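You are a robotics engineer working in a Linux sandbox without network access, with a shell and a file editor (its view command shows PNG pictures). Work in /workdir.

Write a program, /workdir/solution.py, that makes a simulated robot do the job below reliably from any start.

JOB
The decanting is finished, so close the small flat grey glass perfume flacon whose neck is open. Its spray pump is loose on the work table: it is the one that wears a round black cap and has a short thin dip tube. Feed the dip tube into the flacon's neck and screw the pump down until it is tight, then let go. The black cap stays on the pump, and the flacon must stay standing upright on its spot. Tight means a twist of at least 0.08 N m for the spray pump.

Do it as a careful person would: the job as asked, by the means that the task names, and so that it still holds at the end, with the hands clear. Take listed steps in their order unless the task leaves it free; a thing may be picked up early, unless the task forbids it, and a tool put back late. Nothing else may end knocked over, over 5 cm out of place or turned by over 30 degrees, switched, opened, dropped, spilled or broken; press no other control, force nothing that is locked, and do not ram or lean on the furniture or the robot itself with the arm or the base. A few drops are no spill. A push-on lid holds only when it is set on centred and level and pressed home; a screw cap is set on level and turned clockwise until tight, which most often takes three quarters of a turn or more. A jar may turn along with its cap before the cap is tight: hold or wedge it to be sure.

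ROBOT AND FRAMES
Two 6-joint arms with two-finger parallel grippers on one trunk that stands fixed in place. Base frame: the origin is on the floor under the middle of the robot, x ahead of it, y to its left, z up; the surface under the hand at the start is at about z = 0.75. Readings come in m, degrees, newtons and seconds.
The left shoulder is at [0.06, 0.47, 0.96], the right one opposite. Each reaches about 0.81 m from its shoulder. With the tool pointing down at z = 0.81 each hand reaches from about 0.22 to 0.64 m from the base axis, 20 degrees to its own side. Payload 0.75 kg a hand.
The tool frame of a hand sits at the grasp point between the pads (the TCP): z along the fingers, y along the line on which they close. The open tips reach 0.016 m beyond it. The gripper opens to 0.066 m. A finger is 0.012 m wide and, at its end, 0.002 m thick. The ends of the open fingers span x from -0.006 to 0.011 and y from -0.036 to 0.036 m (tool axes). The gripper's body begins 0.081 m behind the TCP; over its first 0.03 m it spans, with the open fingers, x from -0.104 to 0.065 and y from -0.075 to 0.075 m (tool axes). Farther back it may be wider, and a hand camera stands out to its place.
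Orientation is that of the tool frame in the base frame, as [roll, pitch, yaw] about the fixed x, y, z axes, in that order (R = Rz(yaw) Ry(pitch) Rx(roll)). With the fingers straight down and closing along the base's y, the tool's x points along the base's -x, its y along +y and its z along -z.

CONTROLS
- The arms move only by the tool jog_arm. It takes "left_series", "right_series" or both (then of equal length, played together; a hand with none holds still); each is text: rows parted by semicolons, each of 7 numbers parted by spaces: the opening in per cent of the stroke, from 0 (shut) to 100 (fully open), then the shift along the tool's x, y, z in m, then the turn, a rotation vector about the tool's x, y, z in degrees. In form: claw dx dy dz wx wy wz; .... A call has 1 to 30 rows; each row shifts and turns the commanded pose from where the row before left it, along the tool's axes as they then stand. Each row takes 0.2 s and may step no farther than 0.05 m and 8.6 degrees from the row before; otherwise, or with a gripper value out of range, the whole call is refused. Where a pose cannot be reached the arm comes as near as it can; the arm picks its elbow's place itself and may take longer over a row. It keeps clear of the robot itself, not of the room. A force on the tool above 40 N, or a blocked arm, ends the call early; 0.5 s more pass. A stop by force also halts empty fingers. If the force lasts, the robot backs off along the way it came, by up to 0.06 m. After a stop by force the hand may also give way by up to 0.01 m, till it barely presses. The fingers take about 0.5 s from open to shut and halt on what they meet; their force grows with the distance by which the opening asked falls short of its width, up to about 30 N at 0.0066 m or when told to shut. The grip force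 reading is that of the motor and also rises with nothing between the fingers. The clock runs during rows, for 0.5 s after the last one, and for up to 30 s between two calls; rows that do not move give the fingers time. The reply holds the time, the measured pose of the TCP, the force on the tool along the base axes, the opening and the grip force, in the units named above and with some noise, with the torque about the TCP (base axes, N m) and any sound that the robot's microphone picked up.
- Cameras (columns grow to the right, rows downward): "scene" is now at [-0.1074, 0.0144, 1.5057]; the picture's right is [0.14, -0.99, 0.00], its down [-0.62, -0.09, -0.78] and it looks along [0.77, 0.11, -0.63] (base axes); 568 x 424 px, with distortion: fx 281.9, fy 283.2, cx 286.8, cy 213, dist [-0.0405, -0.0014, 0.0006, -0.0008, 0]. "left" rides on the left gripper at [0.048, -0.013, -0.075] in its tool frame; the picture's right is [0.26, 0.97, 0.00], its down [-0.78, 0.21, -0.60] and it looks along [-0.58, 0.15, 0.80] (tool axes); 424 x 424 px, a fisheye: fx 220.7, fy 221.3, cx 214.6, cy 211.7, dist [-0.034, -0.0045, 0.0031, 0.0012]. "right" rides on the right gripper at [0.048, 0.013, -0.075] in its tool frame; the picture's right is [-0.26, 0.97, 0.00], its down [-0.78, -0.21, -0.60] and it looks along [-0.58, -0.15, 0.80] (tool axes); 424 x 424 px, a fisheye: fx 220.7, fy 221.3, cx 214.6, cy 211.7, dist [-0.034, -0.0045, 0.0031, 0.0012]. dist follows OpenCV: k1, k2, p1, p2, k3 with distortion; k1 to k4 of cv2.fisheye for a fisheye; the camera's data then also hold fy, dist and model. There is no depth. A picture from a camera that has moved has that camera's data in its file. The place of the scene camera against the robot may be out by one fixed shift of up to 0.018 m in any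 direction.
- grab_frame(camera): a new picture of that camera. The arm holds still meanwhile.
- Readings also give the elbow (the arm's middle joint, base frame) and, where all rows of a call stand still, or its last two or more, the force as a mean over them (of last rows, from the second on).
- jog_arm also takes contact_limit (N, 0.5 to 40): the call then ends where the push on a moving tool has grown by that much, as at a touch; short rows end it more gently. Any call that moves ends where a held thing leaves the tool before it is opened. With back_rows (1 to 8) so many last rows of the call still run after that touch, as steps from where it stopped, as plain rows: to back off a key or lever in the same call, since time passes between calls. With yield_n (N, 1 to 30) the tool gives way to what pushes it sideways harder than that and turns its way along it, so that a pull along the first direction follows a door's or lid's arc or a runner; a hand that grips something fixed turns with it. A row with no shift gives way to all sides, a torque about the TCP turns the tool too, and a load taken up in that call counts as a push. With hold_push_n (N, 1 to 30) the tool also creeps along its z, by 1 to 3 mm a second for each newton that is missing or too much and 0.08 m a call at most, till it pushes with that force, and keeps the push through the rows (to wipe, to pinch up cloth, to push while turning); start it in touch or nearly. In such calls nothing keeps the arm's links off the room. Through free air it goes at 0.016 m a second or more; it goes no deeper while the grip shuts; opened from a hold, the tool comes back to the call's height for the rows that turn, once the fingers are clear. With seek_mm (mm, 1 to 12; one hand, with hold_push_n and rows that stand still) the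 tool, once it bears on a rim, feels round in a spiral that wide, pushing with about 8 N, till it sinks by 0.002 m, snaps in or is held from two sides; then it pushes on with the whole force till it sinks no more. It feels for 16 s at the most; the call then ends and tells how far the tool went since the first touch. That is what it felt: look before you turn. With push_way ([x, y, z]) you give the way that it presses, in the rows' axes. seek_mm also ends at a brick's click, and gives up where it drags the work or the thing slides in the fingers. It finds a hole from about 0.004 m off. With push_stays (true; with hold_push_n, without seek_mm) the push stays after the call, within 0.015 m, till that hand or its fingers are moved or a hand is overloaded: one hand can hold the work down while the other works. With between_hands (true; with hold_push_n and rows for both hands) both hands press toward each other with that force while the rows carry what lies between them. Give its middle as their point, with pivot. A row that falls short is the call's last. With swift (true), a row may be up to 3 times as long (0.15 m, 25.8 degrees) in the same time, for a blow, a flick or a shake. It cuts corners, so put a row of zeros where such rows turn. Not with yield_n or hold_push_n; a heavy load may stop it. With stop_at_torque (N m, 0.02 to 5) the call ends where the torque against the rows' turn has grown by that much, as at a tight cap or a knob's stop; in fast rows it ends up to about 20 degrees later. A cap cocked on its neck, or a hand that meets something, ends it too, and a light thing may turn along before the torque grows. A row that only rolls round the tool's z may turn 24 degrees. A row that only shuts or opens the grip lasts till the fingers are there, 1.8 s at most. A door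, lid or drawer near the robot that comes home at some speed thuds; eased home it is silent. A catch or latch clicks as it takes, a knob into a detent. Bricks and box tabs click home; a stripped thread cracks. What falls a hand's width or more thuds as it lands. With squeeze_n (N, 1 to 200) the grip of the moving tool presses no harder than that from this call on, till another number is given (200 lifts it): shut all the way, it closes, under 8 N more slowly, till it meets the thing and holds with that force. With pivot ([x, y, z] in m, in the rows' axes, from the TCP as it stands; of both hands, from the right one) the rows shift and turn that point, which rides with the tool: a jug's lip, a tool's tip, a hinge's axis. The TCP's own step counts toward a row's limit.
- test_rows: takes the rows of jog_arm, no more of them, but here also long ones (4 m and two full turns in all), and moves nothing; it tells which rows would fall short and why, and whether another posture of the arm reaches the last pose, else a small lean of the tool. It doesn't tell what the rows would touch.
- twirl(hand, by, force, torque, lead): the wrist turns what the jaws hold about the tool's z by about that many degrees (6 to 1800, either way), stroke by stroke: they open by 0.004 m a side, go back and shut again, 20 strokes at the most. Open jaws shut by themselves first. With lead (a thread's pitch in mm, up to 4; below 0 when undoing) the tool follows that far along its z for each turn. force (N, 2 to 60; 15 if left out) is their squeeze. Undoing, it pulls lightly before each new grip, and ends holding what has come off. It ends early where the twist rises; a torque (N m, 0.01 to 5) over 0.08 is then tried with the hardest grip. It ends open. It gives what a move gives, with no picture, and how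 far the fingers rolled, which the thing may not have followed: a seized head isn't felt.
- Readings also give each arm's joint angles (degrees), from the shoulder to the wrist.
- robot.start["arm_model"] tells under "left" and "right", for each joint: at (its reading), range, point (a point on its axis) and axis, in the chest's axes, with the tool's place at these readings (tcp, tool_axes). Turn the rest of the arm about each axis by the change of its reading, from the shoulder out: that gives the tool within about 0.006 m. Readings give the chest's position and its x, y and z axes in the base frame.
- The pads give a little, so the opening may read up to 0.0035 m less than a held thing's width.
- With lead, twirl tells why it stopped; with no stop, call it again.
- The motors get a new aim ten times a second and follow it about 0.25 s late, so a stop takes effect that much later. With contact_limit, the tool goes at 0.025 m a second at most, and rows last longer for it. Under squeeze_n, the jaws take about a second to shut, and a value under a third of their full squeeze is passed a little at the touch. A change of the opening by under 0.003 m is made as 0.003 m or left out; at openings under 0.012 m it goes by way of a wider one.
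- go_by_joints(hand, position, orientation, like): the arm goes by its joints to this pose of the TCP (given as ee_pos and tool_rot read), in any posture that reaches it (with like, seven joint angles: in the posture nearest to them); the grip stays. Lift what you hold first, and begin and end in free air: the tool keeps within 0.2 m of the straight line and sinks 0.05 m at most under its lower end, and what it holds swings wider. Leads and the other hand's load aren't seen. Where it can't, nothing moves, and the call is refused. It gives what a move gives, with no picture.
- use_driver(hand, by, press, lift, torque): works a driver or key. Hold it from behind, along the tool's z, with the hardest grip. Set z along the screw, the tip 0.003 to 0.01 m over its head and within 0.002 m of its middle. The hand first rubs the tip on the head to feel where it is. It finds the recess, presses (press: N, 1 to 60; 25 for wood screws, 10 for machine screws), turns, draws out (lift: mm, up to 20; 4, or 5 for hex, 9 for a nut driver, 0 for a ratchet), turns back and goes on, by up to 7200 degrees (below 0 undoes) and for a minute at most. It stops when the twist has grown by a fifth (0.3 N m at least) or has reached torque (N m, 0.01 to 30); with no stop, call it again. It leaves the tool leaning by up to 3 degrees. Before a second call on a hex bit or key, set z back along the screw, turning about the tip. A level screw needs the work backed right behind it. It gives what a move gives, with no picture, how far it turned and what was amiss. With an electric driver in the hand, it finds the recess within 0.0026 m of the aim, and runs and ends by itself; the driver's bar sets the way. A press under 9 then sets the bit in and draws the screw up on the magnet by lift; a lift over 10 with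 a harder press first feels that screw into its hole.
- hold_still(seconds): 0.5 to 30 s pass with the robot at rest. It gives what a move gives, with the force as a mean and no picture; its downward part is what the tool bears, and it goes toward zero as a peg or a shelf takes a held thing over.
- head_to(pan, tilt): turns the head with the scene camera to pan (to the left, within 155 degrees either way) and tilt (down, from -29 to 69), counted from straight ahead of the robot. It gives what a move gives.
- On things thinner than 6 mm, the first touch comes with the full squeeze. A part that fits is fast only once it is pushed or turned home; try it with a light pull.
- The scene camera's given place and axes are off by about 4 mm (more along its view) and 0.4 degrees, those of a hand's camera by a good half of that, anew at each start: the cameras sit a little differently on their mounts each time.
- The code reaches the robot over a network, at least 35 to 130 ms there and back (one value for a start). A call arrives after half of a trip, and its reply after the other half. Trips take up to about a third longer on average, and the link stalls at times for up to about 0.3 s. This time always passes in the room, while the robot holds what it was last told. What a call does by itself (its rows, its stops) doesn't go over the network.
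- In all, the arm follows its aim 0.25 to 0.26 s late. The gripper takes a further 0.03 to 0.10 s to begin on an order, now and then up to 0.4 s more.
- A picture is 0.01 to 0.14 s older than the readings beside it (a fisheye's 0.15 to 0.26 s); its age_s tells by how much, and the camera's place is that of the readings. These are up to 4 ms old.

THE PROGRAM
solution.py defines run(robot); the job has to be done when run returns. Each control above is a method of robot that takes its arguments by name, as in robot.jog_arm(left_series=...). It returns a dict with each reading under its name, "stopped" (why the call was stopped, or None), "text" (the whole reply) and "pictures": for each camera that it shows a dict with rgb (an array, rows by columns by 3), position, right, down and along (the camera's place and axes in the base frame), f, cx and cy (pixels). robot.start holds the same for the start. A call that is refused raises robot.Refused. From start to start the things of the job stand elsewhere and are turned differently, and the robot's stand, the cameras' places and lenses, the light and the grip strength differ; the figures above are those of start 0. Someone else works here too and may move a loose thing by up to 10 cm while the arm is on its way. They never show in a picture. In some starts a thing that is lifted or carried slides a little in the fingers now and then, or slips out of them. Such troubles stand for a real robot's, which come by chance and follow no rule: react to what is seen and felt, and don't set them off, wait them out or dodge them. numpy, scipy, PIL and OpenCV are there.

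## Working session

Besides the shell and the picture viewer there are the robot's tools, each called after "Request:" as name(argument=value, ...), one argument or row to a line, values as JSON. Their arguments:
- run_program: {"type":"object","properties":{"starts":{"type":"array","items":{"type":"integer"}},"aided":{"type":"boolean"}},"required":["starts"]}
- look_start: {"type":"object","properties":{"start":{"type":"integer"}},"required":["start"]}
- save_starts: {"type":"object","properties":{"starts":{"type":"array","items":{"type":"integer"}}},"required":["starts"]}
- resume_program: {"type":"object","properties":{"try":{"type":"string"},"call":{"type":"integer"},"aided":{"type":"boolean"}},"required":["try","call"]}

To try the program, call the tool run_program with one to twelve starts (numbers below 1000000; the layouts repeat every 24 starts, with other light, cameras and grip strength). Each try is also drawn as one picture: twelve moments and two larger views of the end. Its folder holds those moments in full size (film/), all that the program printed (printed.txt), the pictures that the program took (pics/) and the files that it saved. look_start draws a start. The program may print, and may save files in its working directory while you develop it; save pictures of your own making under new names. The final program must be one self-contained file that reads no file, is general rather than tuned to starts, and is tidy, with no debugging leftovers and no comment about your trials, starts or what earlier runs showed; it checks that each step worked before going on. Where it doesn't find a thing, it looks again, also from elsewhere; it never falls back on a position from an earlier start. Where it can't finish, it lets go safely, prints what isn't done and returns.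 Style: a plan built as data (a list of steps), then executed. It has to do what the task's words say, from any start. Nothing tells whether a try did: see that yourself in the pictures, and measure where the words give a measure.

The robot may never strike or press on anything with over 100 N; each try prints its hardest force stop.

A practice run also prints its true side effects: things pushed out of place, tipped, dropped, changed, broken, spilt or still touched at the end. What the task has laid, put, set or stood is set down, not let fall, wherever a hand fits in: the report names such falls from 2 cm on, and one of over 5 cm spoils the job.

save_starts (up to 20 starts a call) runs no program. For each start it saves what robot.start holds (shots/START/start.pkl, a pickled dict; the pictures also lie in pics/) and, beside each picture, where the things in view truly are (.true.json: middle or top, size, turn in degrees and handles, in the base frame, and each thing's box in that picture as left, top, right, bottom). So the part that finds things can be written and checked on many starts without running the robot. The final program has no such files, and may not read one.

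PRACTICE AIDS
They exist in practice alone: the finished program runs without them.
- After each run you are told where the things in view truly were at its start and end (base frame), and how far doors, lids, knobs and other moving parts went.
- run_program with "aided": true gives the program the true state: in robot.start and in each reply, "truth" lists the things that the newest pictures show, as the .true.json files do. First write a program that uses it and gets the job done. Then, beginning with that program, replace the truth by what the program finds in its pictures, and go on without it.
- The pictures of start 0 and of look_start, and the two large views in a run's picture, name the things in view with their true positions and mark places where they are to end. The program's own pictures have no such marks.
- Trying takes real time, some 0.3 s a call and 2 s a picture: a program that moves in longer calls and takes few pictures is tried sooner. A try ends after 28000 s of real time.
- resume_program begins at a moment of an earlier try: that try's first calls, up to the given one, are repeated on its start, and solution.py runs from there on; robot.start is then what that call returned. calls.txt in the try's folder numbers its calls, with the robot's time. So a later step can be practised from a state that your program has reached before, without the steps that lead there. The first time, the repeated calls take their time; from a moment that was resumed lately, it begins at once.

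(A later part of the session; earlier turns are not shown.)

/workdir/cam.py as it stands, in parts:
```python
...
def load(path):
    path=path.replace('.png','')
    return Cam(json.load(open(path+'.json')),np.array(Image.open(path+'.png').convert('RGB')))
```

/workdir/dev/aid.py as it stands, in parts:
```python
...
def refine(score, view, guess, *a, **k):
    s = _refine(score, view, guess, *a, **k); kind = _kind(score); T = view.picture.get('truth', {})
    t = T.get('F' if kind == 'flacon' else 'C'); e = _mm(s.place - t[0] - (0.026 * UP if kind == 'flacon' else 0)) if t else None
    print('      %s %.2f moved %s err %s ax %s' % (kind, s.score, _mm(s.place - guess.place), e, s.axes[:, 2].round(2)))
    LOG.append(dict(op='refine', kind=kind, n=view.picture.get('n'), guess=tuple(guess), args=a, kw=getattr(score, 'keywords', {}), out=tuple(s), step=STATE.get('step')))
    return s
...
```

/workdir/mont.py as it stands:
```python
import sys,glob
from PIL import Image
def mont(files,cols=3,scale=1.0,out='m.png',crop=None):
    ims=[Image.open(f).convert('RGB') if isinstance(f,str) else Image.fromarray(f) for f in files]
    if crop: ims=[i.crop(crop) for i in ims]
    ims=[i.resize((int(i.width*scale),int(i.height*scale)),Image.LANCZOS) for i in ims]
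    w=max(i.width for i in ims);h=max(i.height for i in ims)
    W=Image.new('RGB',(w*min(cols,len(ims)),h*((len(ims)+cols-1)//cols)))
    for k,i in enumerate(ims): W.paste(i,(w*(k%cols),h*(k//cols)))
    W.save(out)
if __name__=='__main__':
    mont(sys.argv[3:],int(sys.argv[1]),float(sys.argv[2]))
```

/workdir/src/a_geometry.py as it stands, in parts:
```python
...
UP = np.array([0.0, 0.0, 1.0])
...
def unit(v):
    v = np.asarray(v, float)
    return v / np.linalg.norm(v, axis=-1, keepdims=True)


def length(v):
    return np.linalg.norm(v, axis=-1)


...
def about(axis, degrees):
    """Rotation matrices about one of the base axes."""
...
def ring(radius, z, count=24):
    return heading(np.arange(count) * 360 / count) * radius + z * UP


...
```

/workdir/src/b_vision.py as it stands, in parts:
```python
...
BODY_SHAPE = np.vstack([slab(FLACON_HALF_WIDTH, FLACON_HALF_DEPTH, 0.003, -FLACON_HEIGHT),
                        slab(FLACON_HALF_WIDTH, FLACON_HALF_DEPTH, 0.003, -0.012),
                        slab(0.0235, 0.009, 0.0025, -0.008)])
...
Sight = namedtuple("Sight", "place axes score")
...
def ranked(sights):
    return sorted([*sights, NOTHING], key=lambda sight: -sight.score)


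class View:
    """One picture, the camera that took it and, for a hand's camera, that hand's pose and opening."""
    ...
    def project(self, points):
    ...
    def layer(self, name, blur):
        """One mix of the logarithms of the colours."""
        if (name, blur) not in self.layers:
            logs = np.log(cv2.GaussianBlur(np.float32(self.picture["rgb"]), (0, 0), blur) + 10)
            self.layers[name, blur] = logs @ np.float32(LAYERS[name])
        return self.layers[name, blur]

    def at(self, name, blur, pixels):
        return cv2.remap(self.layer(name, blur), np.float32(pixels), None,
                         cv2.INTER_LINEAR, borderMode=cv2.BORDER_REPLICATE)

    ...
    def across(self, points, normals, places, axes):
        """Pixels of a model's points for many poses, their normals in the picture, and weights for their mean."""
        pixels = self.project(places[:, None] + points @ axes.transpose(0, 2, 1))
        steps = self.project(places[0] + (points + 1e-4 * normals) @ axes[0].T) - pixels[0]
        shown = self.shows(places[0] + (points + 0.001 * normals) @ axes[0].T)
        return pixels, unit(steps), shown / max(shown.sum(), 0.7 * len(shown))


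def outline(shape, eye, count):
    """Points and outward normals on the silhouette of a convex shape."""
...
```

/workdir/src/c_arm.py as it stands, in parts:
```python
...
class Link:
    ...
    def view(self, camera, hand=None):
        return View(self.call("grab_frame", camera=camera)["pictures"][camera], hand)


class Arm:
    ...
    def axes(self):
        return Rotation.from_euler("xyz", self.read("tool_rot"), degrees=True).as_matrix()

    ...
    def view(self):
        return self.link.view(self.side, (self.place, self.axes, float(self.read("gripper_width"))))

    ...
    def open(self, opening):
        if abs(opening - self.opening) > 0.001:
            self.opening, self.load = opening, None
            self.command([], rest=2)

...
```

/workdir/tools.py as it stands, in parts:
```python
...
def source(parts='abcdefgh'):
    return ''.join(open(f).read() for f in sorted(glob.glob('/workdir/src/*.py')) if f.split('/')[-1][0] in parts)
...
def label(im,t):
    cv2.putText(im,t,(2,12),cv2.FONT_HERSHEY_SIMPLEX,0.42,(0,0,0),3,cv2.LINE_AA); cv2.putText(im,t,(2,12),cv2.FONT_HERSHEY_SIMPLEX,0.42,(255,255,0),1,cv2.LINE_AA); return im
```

```bash
cd /workdir; cat > t_v.py <<'E'
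from tools import *
exec(source('ab'))
def energy(view,blur):
    if ('edge',blur) not in view.layers:
        L=view.layer('light',0.7); e=np.hypot(cv2.Sobel(L,cv2.CV_32F,1,0),cv2.Sobel(L,cv2.CV_32F,0,1))/8
        view.layers['edge',blur]=cv2.GaussianBlur(np.minimum(e,0.12),(0,0),blur)
def make(k):
  def f2(view, places, axes, width):
    eye = (view.eye - places[0]) @ axes[0]
    pixels, normals, weights = view.across(*outline(BODY_SHAPE, eye, 96), places, axes)
    blur = 0.6 * width
    outer, inner = pixels + normals * width, pixels - normals * width
    go,gi=(1-view.at('grey',blur,x)/view.wood_tint for x in (outer,inner))
    go=np.maximum(go,-0.12)
    step = np.abs(view.at("light", blur, inner) - view.at("light", blur, outer))
    grey=np.tanh((gi-go)/(0.45*np.maximum(1-go,0.35)))*np.clip(2 - step / 0.5, 0, 1)*np.clip((0.9-go)/0.2,0,1)
    energy(view,0.4*width)
    edge=np.tanh((view.at('edge',0.4*width,pixels-normals*(width-1.5)*0.5)-view.at('edge',0.4*width,pixels+normals*(1+width)))/0.04)
    return (grey+k*edge) @ weights
  return f2
def zoom(v,s,n=190,half=0.036):
    P=s.place-0.016*UP; a=unit(P-v.eye); r=unit(np.cross(a,UP)); d=np.cross(a,r); g=np.linspace(-half,half,n)
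    return P,a,r,d,g
cases=[('022_start31',81),('022_start47',83),('022_start25',90),('022_start25',91),('022_start25',110),('022_start28',87),('022_start28',88),('021_start28',72),('021_start26',61),('022_start26',100),('022_start26',101),('021_start25',56)]
ims=[]
for run,n in cases:
    L,P=pickle.load(open(f'runs/{run}/log.pkl','rb'))
    n=min(P,key=lambda k:abs(k-n)); v=View(P[n],P[n]['hand']); T=P[n]['truth']['F']
    g=Sight(T[0]+0.026*UP,about('z',T[1]),0); res=[]
    for sc in (flacon_score,make(0),make(0.5)):
        s=ranked(refine(sc,v,g._replace(place=g.place+o),0.006,2,3,0.004,2) for o in [0*UP,*ring(0.012,0,4)])[0]
        s=refine(sc,v,s,0.002,1,2,0.002,1); res.append(s)
    ref=res[2]
    for s in res:
        Pc=ref.place-0.016*UP; a=unit(Pc-v.eye); r=unit(np.cross(a,UP)); d=np.cross(a,r); half=0.038; N=256; gg=np.linspace(-half,half,N)
        im=cv2.remap(v.picture['rgb'],np.float32(v.project(Pc+gg[None,:,None]*r+gg[:,None,None]*d)),None,cv2.INTER_CUBIC)
        im=np.uint8(np.clip((im-im.mean())*1.6+120,0,255))
        for Q,col in [(outline(BODY_SHAPE,(v.eye-s.place)@s.axes,40)[0],(0,255,0)),(ring(0.00525,0,10),(255,0,0))]:
            D=s.place+Q@s.axes.T-v.eye; D=D/(D@a)[:,None]*length(Pc-v.eye)
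            for x,y in zip(D@r,D@d): cv2.circle(im,(int((x+half)/2/half*(N-1)*16),int((y+half)/2/half*(N-1)*16)),12,col,-1,cv2.LINE_AA,4)
        ims.append(label(im,'%s %d %.2f'%(run[-2:],n,s.score)))
    print(run,n,[(round((s.place-ref.place)@r*1e3,1),round(np.degrees(s.axes[:,2]@r),1)) for s in res])
mont(ims,6,1)
E
python t_v.py
```

```text
022_start31 81 [(np.float64(4.2), np.float64(4.0)), (np.float64(-1.6), np.float64(-2.1)), (np.float64(0.0), np.float64(1.7))]
022_start47 83 [(np.float64(-2.6), np.float64(-4.0)), (np.float64(-0.7), np.float64(-4.2)), (np.float64(0.0), np.float64(-4.3))]
022_start25 90 [(np.float64(-1.5), np.float64(-5.0)), (np.float64(-1.1), np.float64(-4.5)), (np.float64(0.0), np.float64(-3.1))]
022_start25 91 [(np.float64(1.1), np.float64(3.6)), (np.float64(-5.6), np.float64(-7.0)), (np.float64(0.0), np.float64(1.6))]
022_start25 110 [(np.float64(-1.3), np.float64(-3.9)), (np.float64(-4.3), np.float64(-5.2)), (np.float64(0.0), np.float64(-2.1))]
022_start28 87 [(np.float64(0.2), np.float64(-1.3)), (np.float64(-0.0), np.float64(-1.7)), (np.float64(0.0), np.float64(-2.0))]
022_start28 88 [(np.float64(-0.2), np.float64(-2.8)), (np.float64(-0.8), np.float64(-3.4)), (np.float64(0.0), np.float64(-3.1))]
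021_start28 72 [(np.float64(0.6), np.float64(-7.3)), (np.float64(2.3), np.float64(-4.5)), (np.float64(0.0), np.float64(-8.7))]
021_start26 61 [(np.float64(-0.1), np.float64(-1.6)), (np.float64(-1.1), np.float64(-2.9)), (np.float64(0.0), np.float64(-2.2))]
022_start26 95 [(np.float64(0.6), np.float64(0.4)), (np.float64(0.8), np.float64(0.4)), (np.float64(0.0), np.float64(-1.2))]
022_start26 95 [(np.float64(0.6), np.float64(0.4)), (np.float64(0.8), np.float64(0.4)), (np.float64(0.0), np.float64(-1.2))]
021_start25 56 [(np.float64(-0.9), np.float64(-4.7)), (np.float64(-4.4), np.float64(-1.6)), (np.float64(0.0), np.float64(-3.2))]
```

View /workdir/m.png

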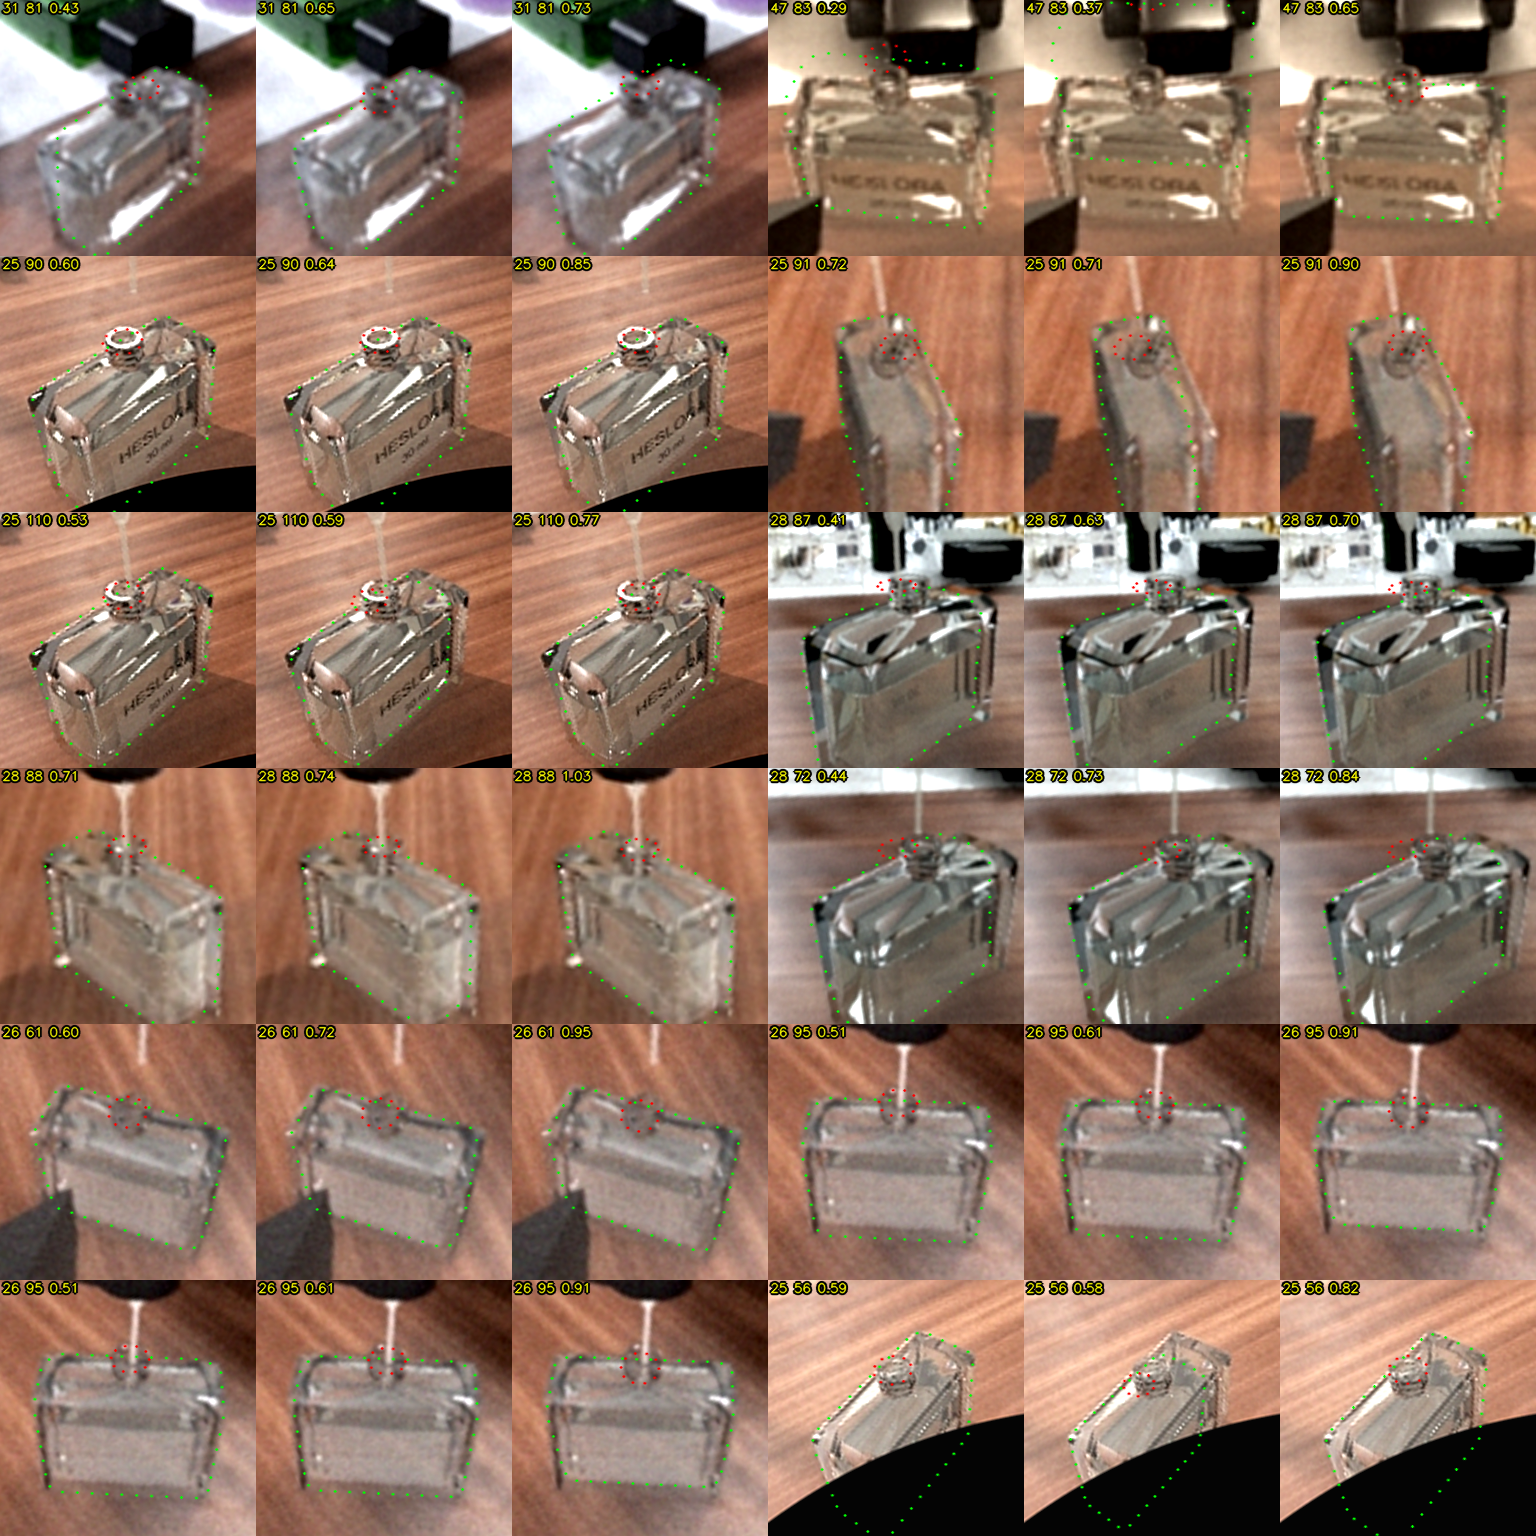

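```bash
cd /workdir && ls && wc -l src/*.py dev/*.py && cat build.sh && cat src/a_geometry.py src/b_vision.py
```

```text
an1.py
an2.py
an3.py
an4.py
an5.py
an6.py
build.sh
cam.py
dev
lib0.py
m.png
mont.py
pics
runs
shots
solution.py
src
start0
t1.py
t_close.py
t_finger.py
t_last.py
t_plan.py
t_scene.py
t_search.py
t_v.py
t_wood.py
tab.py
tools.py
  103 src/a_geometry.py
  257 src/b_vision.py
  228 src/c_arm.py
  150 src/d_planning.py
  353 src/e_job.py
   28 src/h_plan.py
   84 dev/aid.py
   94 dev/arm.py
   48 dev/base.py
   44 dev/exp1.py
   29 dev/exp2.py
   24 dev/exp3.py
   12 dev/exp4.py
   18 dev/exph.py
   32 dev/kin.py
   67 dev/vis.py
 1571 total
#!/bin/bash
cd /workdir; cat src/*.py > solution.py
for f in "$@"; do cat dev/$f.py >> solution.py; done
python -c "import ast;ast.parse(open('solution.py').read())" && wc -l solution.py
"""Close the small perfume flacon: feed its spray pump into the neck and screw it tight."""
from collections import namedtuple
from functools import partial
from itertools import product

import cv2
import numpy as np
from scipy.linalg import block_diag
from scipy.optimize import least_squares
from scipy.spatial.transform import Rotation

UP = np.array([0.0, 0.0, 1.0])
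TABLE = 0.75

# The pump, measured along its axis from the middle of its black cap.
CAP_RADIUS, CAP_HALF, HOUSING_END, TUBE_END = 0.011, 0.014, 0.022, 0.047
# The flacon, measured from the middle of its mouth.
FLACON_HEIGHT, FLACON_HALF_WIDTH, FLACON_HALF_DEPTH = 0.052, 0.027, 0.0115
SEATED = 0.009          # height of the cap's middle over the mouth when the pump sits on the thread


class Setback(Exception):
    """A step did not work out."""


# ---------------------------------------------------------------- geometry

def unit(v):
    v = np.asarray(v, float)
    return v / np.linalg.norm(v, axis=-1, keepdims=True)


def length(v):
    return np.linalg.norm(v, axis=-1)


def turn(vector):
    """Rotation matrix of a rotation vector in degrees."""
    return Rotation.from_rotvec(vector, degrees=True).as_matrix()


def turn_vector(matrix):
    return Rotation.from_matrix(matrix).as_rotvec(degrees=True)


def about(axis, degrees):
    """Rotation matrices about one of the base axes."""
    angle = np.radians(np.asarray(degrees, float))
    k = "xyz".index(axis)
    i, j = (k + 1) % 3, (k + 2) % 3
    matrix = np.zeros(angle.shape + (3, 3))
    matrix[..., k, k] = 1
    matrix[..., i, i] = matrix[..., j, j] = np.cos(angle)
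    matrix[..., j, i], matrix[..., i, j] = np.sin(angle), -np.sin(angle)
    return matrix


def apply(matrix, vector):
    return (matrix @ np.asarray(vector, float)[..., None])[..., 0]


def heading(degrees):
    return about("z", degrees)[..., 0]


def azimuth(v):
    return np.degrees(np.arctan2(v[..., 1], v[..., 0]))


def wrap(degrees, period=360):
    return (degrees + period / 2) % period - period / 2


def frame(z, y):
    z = unit(z)
    y = unit(y - z * (y @ z))
    return np.column_stack([np.cross(y, z), y, z])


def righting(direction):
    """The least rotation that points a downward direction straight down."""
    return turn(np.degrees(np.cross(direction, -UP)))


def leaning(toward, lean, spin=0.0):
    """Tool axes with the fingers `lean` degrees off the vertical, pointing to the azimuth `toward`.

    With no spin the hand camera is on the lower side."""
    return about("z", toward) @ about("y", 180.0 - np.asarray(lean)) @ about("z", spin)


def ring(radius, z, count=24):
    return heading(np.arange(count) * 360 / count) * radius + z * UP


def slab(a, b, chamfer, z):
    return np.array([[i * x, j * y, z] for i in (1, -1) for j in (1, -1)
                     for x, y in ((a, b - chamfer), (a - chamfer, b))])


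def choices(*ranges):
    """Every combination of the given values, as one array for each range."""
    return np.array(list(product(*ranges)), float).T


# ---------------------------------------------------------------- vision

CAP_SHAPE = np.vstack([ring(CAP_RADIUS, -CAP_HALF), ring(CAP_RADIUS, CAP_HALF - 0.0005)])
PUMP_SHAPE = np.vstack([CAP_SHAPE, ring(0.001, TUBE_END, 6)])
BODY_SHAPE = np.vstack([slab(FLACON_HALF_WIDTH, FLACON_HALF_DEPTH, 0.003, -FLACON_HEIGHT),
                        slab(FLACON_HALF_WIDTH, FLACON_HALF_DEPTH, 0.003, -0.012),
                        slab(0.0235, 0.009, 0.0025, -0.008)])
LAYERS = {"red": (1, 0, 0), "blue": (0, 0, 1), "light": (0.33, 0.34, 0.33),
          "pale": (-1, 0, 1), "grey": (-2, 2.6, -0.6)}
MAP_STEP = 0.002

Sight = namedtuple("Sight", "place axes score")
NOTHING = Sight(np.array([0.4, 0.0, TABLE]), np.eye(3), 0.0)


def ranked(sights):
    return sorted([*sights, NOTHING], key=lambda sight: -sight.score)


class View:
    """One picture, the camera that took it and, for a hand's camera, that hand's pose and opening."""

    def __init__(self, picture, hand=None):
        self.picture, self.hand = picture, hand
        self.eye = np.array(picture["position"], float)
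        u, _, v = np.linalg.svd(np.column_stack([picture[k] for k in ("right", "down", "along")]))
        self.axes = u @ v
        self.layers = {}
        tints, light = self.layer("grey", 1.5), self.layer("light", 1.5)
        wooden = (tints < -0.2) & (tints > -0.9) & (light > 4)
        self.wood_tint, self.wood_light = (np.median(tints[wooden]), np.median(light[wooden])) if wooden.any() else (-0.4, 4.8)

    def pixel_at(self, point):
        """The size of a pixel, in metres, at a point."""
        return length(point - self.eye) / self.picture["f"]

    def project(self, points):
        x, y, z = np.moveaxis((points - self.eye) @ self.axes, -1, 0)
        p, k = self.picture, self.picture["dist"]
        if p["model"] == "fisheye":
            r = np.hypot(x, y) + 1e-12
            t = np.arctan2(r, z)
            gain = t * np.polyval([k[3], k[2], k[1], k[0], 1], t * t) / r
            u, v = x * gain, y * gain
        else:
            x, y = x / z, y / z
            r2 = x * x + y * y
            gain = np.polyval([k[4], k[1], k[0], 1], r2)
            u = x * gain + 2 * k[2] * x * y + k[3] * (r2 + 2 * x * x)
            v = y * gain + 2 * k[3] * x * y + k[2] * (r2 + 2 * y * y)
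        return np.stack([u * p["f"] + p["cx"], v * p["fy"] + p["cy"]], -1)

    def shows(self, points):
        """Whether the lines of sight to these points lie in the picture and pass the hand's own fingers."""
        pixels, size = self.project(points), np.array(self.picture["rgb"].shape[1::-1])
        shown = ((pixels > 3) & (pixels < size - 4)).all(-1)
        if self.hand:
            place, axes, opening = self.hand
            shown &= length(pixels - [self.picture["cx"], self.picture["cy"]]) < 1.02 * self.picture["f"]
            eye, rays = (self.eye - place) @ axes, (points - self.eye) @ axes
            for face in (0.012, -0.008):
                hit = eye + rays * (face - eye[0]) / np.minimum(rays[..., :1], -1e-6)
                shown &= (hit[..., 2] > 0.019) | ((np.abs(hit[..., 1]) < opening / 2 - 0.001) & (hit[..., 2] > -0.055))
        return shown

    def layer(self, name, blur):
        """One mix of the logarithms of the colours."""
        if (name, blur) not in self.layers:
            logs = np.log(cv2.GaussianBlur(np.float32(self.picture["rgb"]), (0, 0), blur) + 10)
            self.layers[name, blur] = logs @ np.float32(LAYERS[name])
        return self.layers[name, blur]

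    def at(self, name, blur, pixels):
        return cv2.remap(self.layer(name, blur), np.float32(pixels), None,
                         cv2.INTER_LINEAR, borderMode=cv2.BORDER_REPLICATE)

    def greyness(self, blur, pixels):
        """About 0 on the table's wood, 1 on what is black, grey or white, and -1 on what is red."""
        return np.clip(1.25 * (1 - self.at("grey", blur, pixels) / self.wood_tint), -1, 1)

    def wood(self, pixels):
        return np.clip(4 * (0.85 - np.abs(self.greyness(1.0, pixels))), 0, 1)

    def glass(self, pixels, wood=0.0, full=1.0):
        """From 0 on wood of the given greyness to 1 on what is greyer by `full` without being dark."""
        bright = np.clip(4 * (self.at("light", 1.0, pixels) - self.wood_light + 0.75), 0, 1)
        return np.clip((self.greyness(1.0, pixels) - wood) / full, 0, 1) * bright

    def across(self, points, normals, places, axes):
        """Pixels of a model's points for many poses, their normals in the picture, and weights for their mean."""
        pixels = self.project(places[:, None] + points @ axes.transpose(0, 2, 1))
        steps = self.project(places[0] + (points + 1e-4 * normals) @ axes[0].T) - pixels[0]
        shown = self.shows(places[0] + (points + 0.001 * normals) @ axes[0].T)
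        return pixels, unit(steps), shown / max(shown.sum(), 0.7 * len(shown))


def outline(shape, eye, count):
    """Points and outward normals on the silhouette of a convex shape."""
    centre = shape.mean(0)
    seen = (shape - eye) @ frame(centre - eye, np.array([0.31, 0.52, 0.79]))
    flat = seen[:, :2] / seen[:, 2:]
    first = cv2.convexHull(np.float32(flat), returnPoints=False).ravel()
    second = np.roll(first, -1)
    run = np.r_[0, np.cumsum(length(flat[second] - flat[first]))]
    where = np.interp((np.arange(count) + 0.5) / count * run[-1], run, np.arange(len(run)))
    a, b = shape[first[where.astype(int)]], shape[second[where.astype(int)]]
    points = a + (b - a) * (where % 1)[:, None]
    normals = unit(np.cross(b - a, points - eye))
    return points, normals * np.sign(((points - centre) * normals).sum(1, keepdims=True))


def cap_score(view, places, axes, width):
    """How much darker the picture is inside the cap's silhouette than outside."""
    eye = (view.eye - places[0]) @ axes[0]
    pixels, normals, weights = view.across(*outline(CAP_SHAPE, eye, 64), places, axes)
    outer, inner = (view.at("red", 0.6 * width, pixels + normals * s) for s in (width, -width))
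    return np.tanh((outer - inner) / 0.5) @ weights


def tube_ridge(view, places, axes, width, stations):
    """How much whiter the picture is on the pump's axis than beside it, at these stations."""
    eye = (view.eye - places[0]) @ axes[0]
    pixels, normals, _ = view.across(np.outer(stations, UP), unit(np.cross(UP, eye)), places, axes)
    aside = normals * (width + 0.0012 / view.pixel_at(places[0]))
    ridge = 0
    for name in ("blue", "pale"):
        on, left, right = (view.at(name, 0.6 * width, pixels + s) for s in (0, aside, -aside))
        ridge = ridge + on - np.maximum(left, right)
    return ridge


def pump_score(view, places, axes, width, shown=TUBE_END):
    """A black cap with a white tube, of which so much, counted from the cap's middle, is in the open."""
    score = cap_score(view, places, axes, width)
    stations = np.linspace(HOUSING_END - 0.002, TUBE_END - 0.002, 14)
    if shown > stations[1]:
        ridge = tube_ridge(view, places, axes, width, stations[stations < shown])
        score = score + 0.6 * np.tanh(ridge / 0.3).mean(1)
    if shown >= TUBE_END:
        ends = tube_ridge(view, places, axes, width, TUBE_END + width * view.pixel_at(places[0]) * np.array([-1, 1, 2]))
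        score = score + 0.15 * np.tanh((ends[:, 0] - np.maximum(ends[:, 1:].max(1), 0)) / 0.6)
    return score


def flacon_score(view, places, axes, width):
    """How well the flacon's silhouette parts grey glass from brown wood of a like brightness."""
    eye = (view.eye - places[0]) @ axes[0]
    pixels, normals, weights = view.across(*outline(BODY_SHAPE, eye, 96), places, axes)
    blur = 0.6 * width
    outer, inner = pixels + normals * width, pixels - normals * width
    grey = view.greyness(blur, inner) - np.maximum(view.greyness(blur, outer), -0.15)
    step = np.abs(view.at("light", blur, inner) - view.at("light", blur, outer))
    return (np.tanh(grey / 0.5) * np.clip(2 - step / 0.5, 0, 1)) @ weights


def fit(score, view, guess, moves, doubt, widths, count):
    """Refine a pose by cross-entropy search, judging edges over so many pixels in each round.

    Each row of `moves` is a shift and a turn that span the search at first; `doubt` tells for
    each of them how many times as far the guess may plausibly be off."""
    random = np.random.default_rng(0)
    mean, cover = np.zeros(6), np.eye(6)
    for width in widths:
        tries = mean + random.standard_normal((count, 6)) @ np.linalg.cholesky(cover + 1e-9 * np.eye(6)).T
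        tries[0] = mean
        shifts, turns = np.hsplit(tries @ moves, 2)
        marks = score(view, guess.place + shifts, turn(turns) @ guess.axes, width)
        marks = marks - 0.004 * ((tries / doubt) ** 2).sum(1)
        best = tries[np.argsort(-marks)[:count // 10]] - mean
        mean, cover = mean + best.mean(0), 0.3 * cover + 0.7 * best.T @ best / len(best)
    place, axes = guess.place + mean @ moves[:, :3], turn(mean @ moves[:, 3:]) @ guess.axes
    return Sight(place, axes, float(score(view, place[None], axes[None], widths[-1])[0]))


def refine(score, view, guess, shift, lean, spin=0.0, depth=0.0, pitch=0.0):
    """Fit a thing that is known to about `shift` metres across the line of sight and `depth` along it.

    In degrees, it may `lean` sideways, `pitch` toward the camera and `spin` about the vertical."""
    across, upward, along = frame(guess.place - view.eye, UP).T
    moves = block_diag([shift * across, shift * upward, depth * along],
                       [lean * np.cross(across, UP), pitch * across, spin * UP])
    first = max(1.5, 0.8 * shift / view.pixel_at(guess.place))
    widths = np.round(2 * np.geomspace(first, 1.5, 4)) / 2
    return fit(score, view, guess, moves, [2, 2, 2, 2, 1, 2], [*np.repeat(widths, 3), 1.5, 1.5], 240)


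def table_map(centre, half, z):
    x, y = (np.arange(c - h, c + h, MAP_STEP) for c, h in zip(centre, np.broadcast_to(half, 2)))
    return np.stack([*np.meshgrid(x, y, indexing="ij"), np.full((len(x), len(y)), z)], -1)


def disc(radius):
    return cv2.getStructuringElement(cv2.MORPH_ELLIPSE, (2 * int(radius / MAP_STEP) + 1,) * 2)


def share(view, measure, points):
    """The mean of a measure over those of the points that the picture shows."""
    shown = view.shows(points)
    return float((measure(view.project(points)) * shown).sum() / max(shown.sum(), 0.6 * shown.size))


def blobs(view, grid, values, size):
    """Places of a map where a patch stands out from the bare wood round it, the plainest first."""
    shown = view.shows(grid)
    values = np.where(shown, values, np.median(values[shown]) if shown.any() else 0)
    values = cv2.GaussianBlur(np.float32(values), (0, 0), 0.003 / MAP_STEP)
    stands = cv2.morphologyEx(values, cv2.MORPH_TOPHAT, disc(size))
    stands = cv2.GaussianBlur(stands, (0, 0), 0.3 * size / MAP_STEP)
    peaks = (stands == cv2.dilate(stands, disc(0.6 * size))) & (stands > 0.05)
    marks = [mark * share(view, view.wood, spot + ring(1.5 * size, 0, 48)[None]) ** 2
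             for spot, mark in zip(grid[peaks], stands[peaks])]
    return grid[peaks][np.argsort(marks)[::-1][:5]]


def search(score, shape, view, spots, poses, sag):
    """Fits of a thing that rests on bare wood at one of the spots, turned like one of the poses.

    `sag` is how far its height may seem to be off."""
    found = []
    for spot in spots:
        pixel = view.pixel_at(spot)
        widths = [max(1.0, round(2 * w / pixel) / 2) for w in (0.003, 0.002, 0.001)]
        rough, fine = np.diag([0.004, 0.004, 0, 0, 0, 12]), np.diag([0.003, 0.003, sag, 0, 0, 8])
        starts = [fit(score, view, Sight(spot, axes, 0), rough, 2.5, widths[:1] * 3, 60) for axes in poses]
        sight = ranked(fit(score, view, start, fine, [3.3, 3.3, 1, 1, 1, 3.8], np.repeat(widths, 3), 120)
                       for start in ranked(starts)[:2])[0]
        points, normals = outline(shape, (view.eye - sight.place) @ sight.axes, 48)
        around = sight.place + (points + max(0.006, 3.5 * pixel) * normals)[None] @ sight.axes.T
        found.append(sight._replace(score=sight.score * min(1, 1.3 * share(view, view.wood, around)) ** 2))
    return found


def search_pump(view, centre, half):
    """Sightings of the lying pump within a window on the table, the best first."""
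    grid = table_map(centre, half, TABLE + CAP_RADIUS)
    spots = blobs(view, grid, -view.at("red", 0.6, view.project(grid)), 0.02)
    poses = [frame(heading(a), UP) for a in range(0, 360, 30)]
    return ranked(search(pump_score, PUMP_SHAPE, view, spots, poses, 0.006 if view.hand else 0.001))


def search_flacon(view, centre, half):
    """Sightings of the standing flacon within a window on the table, the best first."""
    grid = table_map(centre, np.add(half, 0.03), TABLE + FLACON_HEIGHT / 2)
    spots = blobs(view, grid, view.glass(view.project(grid)), 0.035) + UP * FLACON_HEIGHT / 2
    poses = about("z", range(0, 180, 30))
    found = []
    for sight in search(flacon_score, BODY_SHAPE, view, spots, poses, 0.006 if view.hand else 0.001):
        points, _ = outline(BODY_SHAPE, (view.eye - sight.place) @ sight.axes, 48)
        rings = points.mean(0) + (points - points.mean(0)) * np.array([1.3, 0.3, 0.6, 0.8])[:, None, None]
        rings = sight.place + rings @ sight.axes.T
        wood = max(0, np.percentile(view.greyness(1.0, view.project(rings[:1])), 35))
        glassy = share(view, partial(view.glass, wood=wood, full=0.35), rings[1:])
        whole = min(1, 1.3 * view.shows(rings).mean())
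        found.append(sight._replace(score=sight.score * min(1, 1.1 * glassy) ** 3 * whole ** 2))
    return ranked(found)
```

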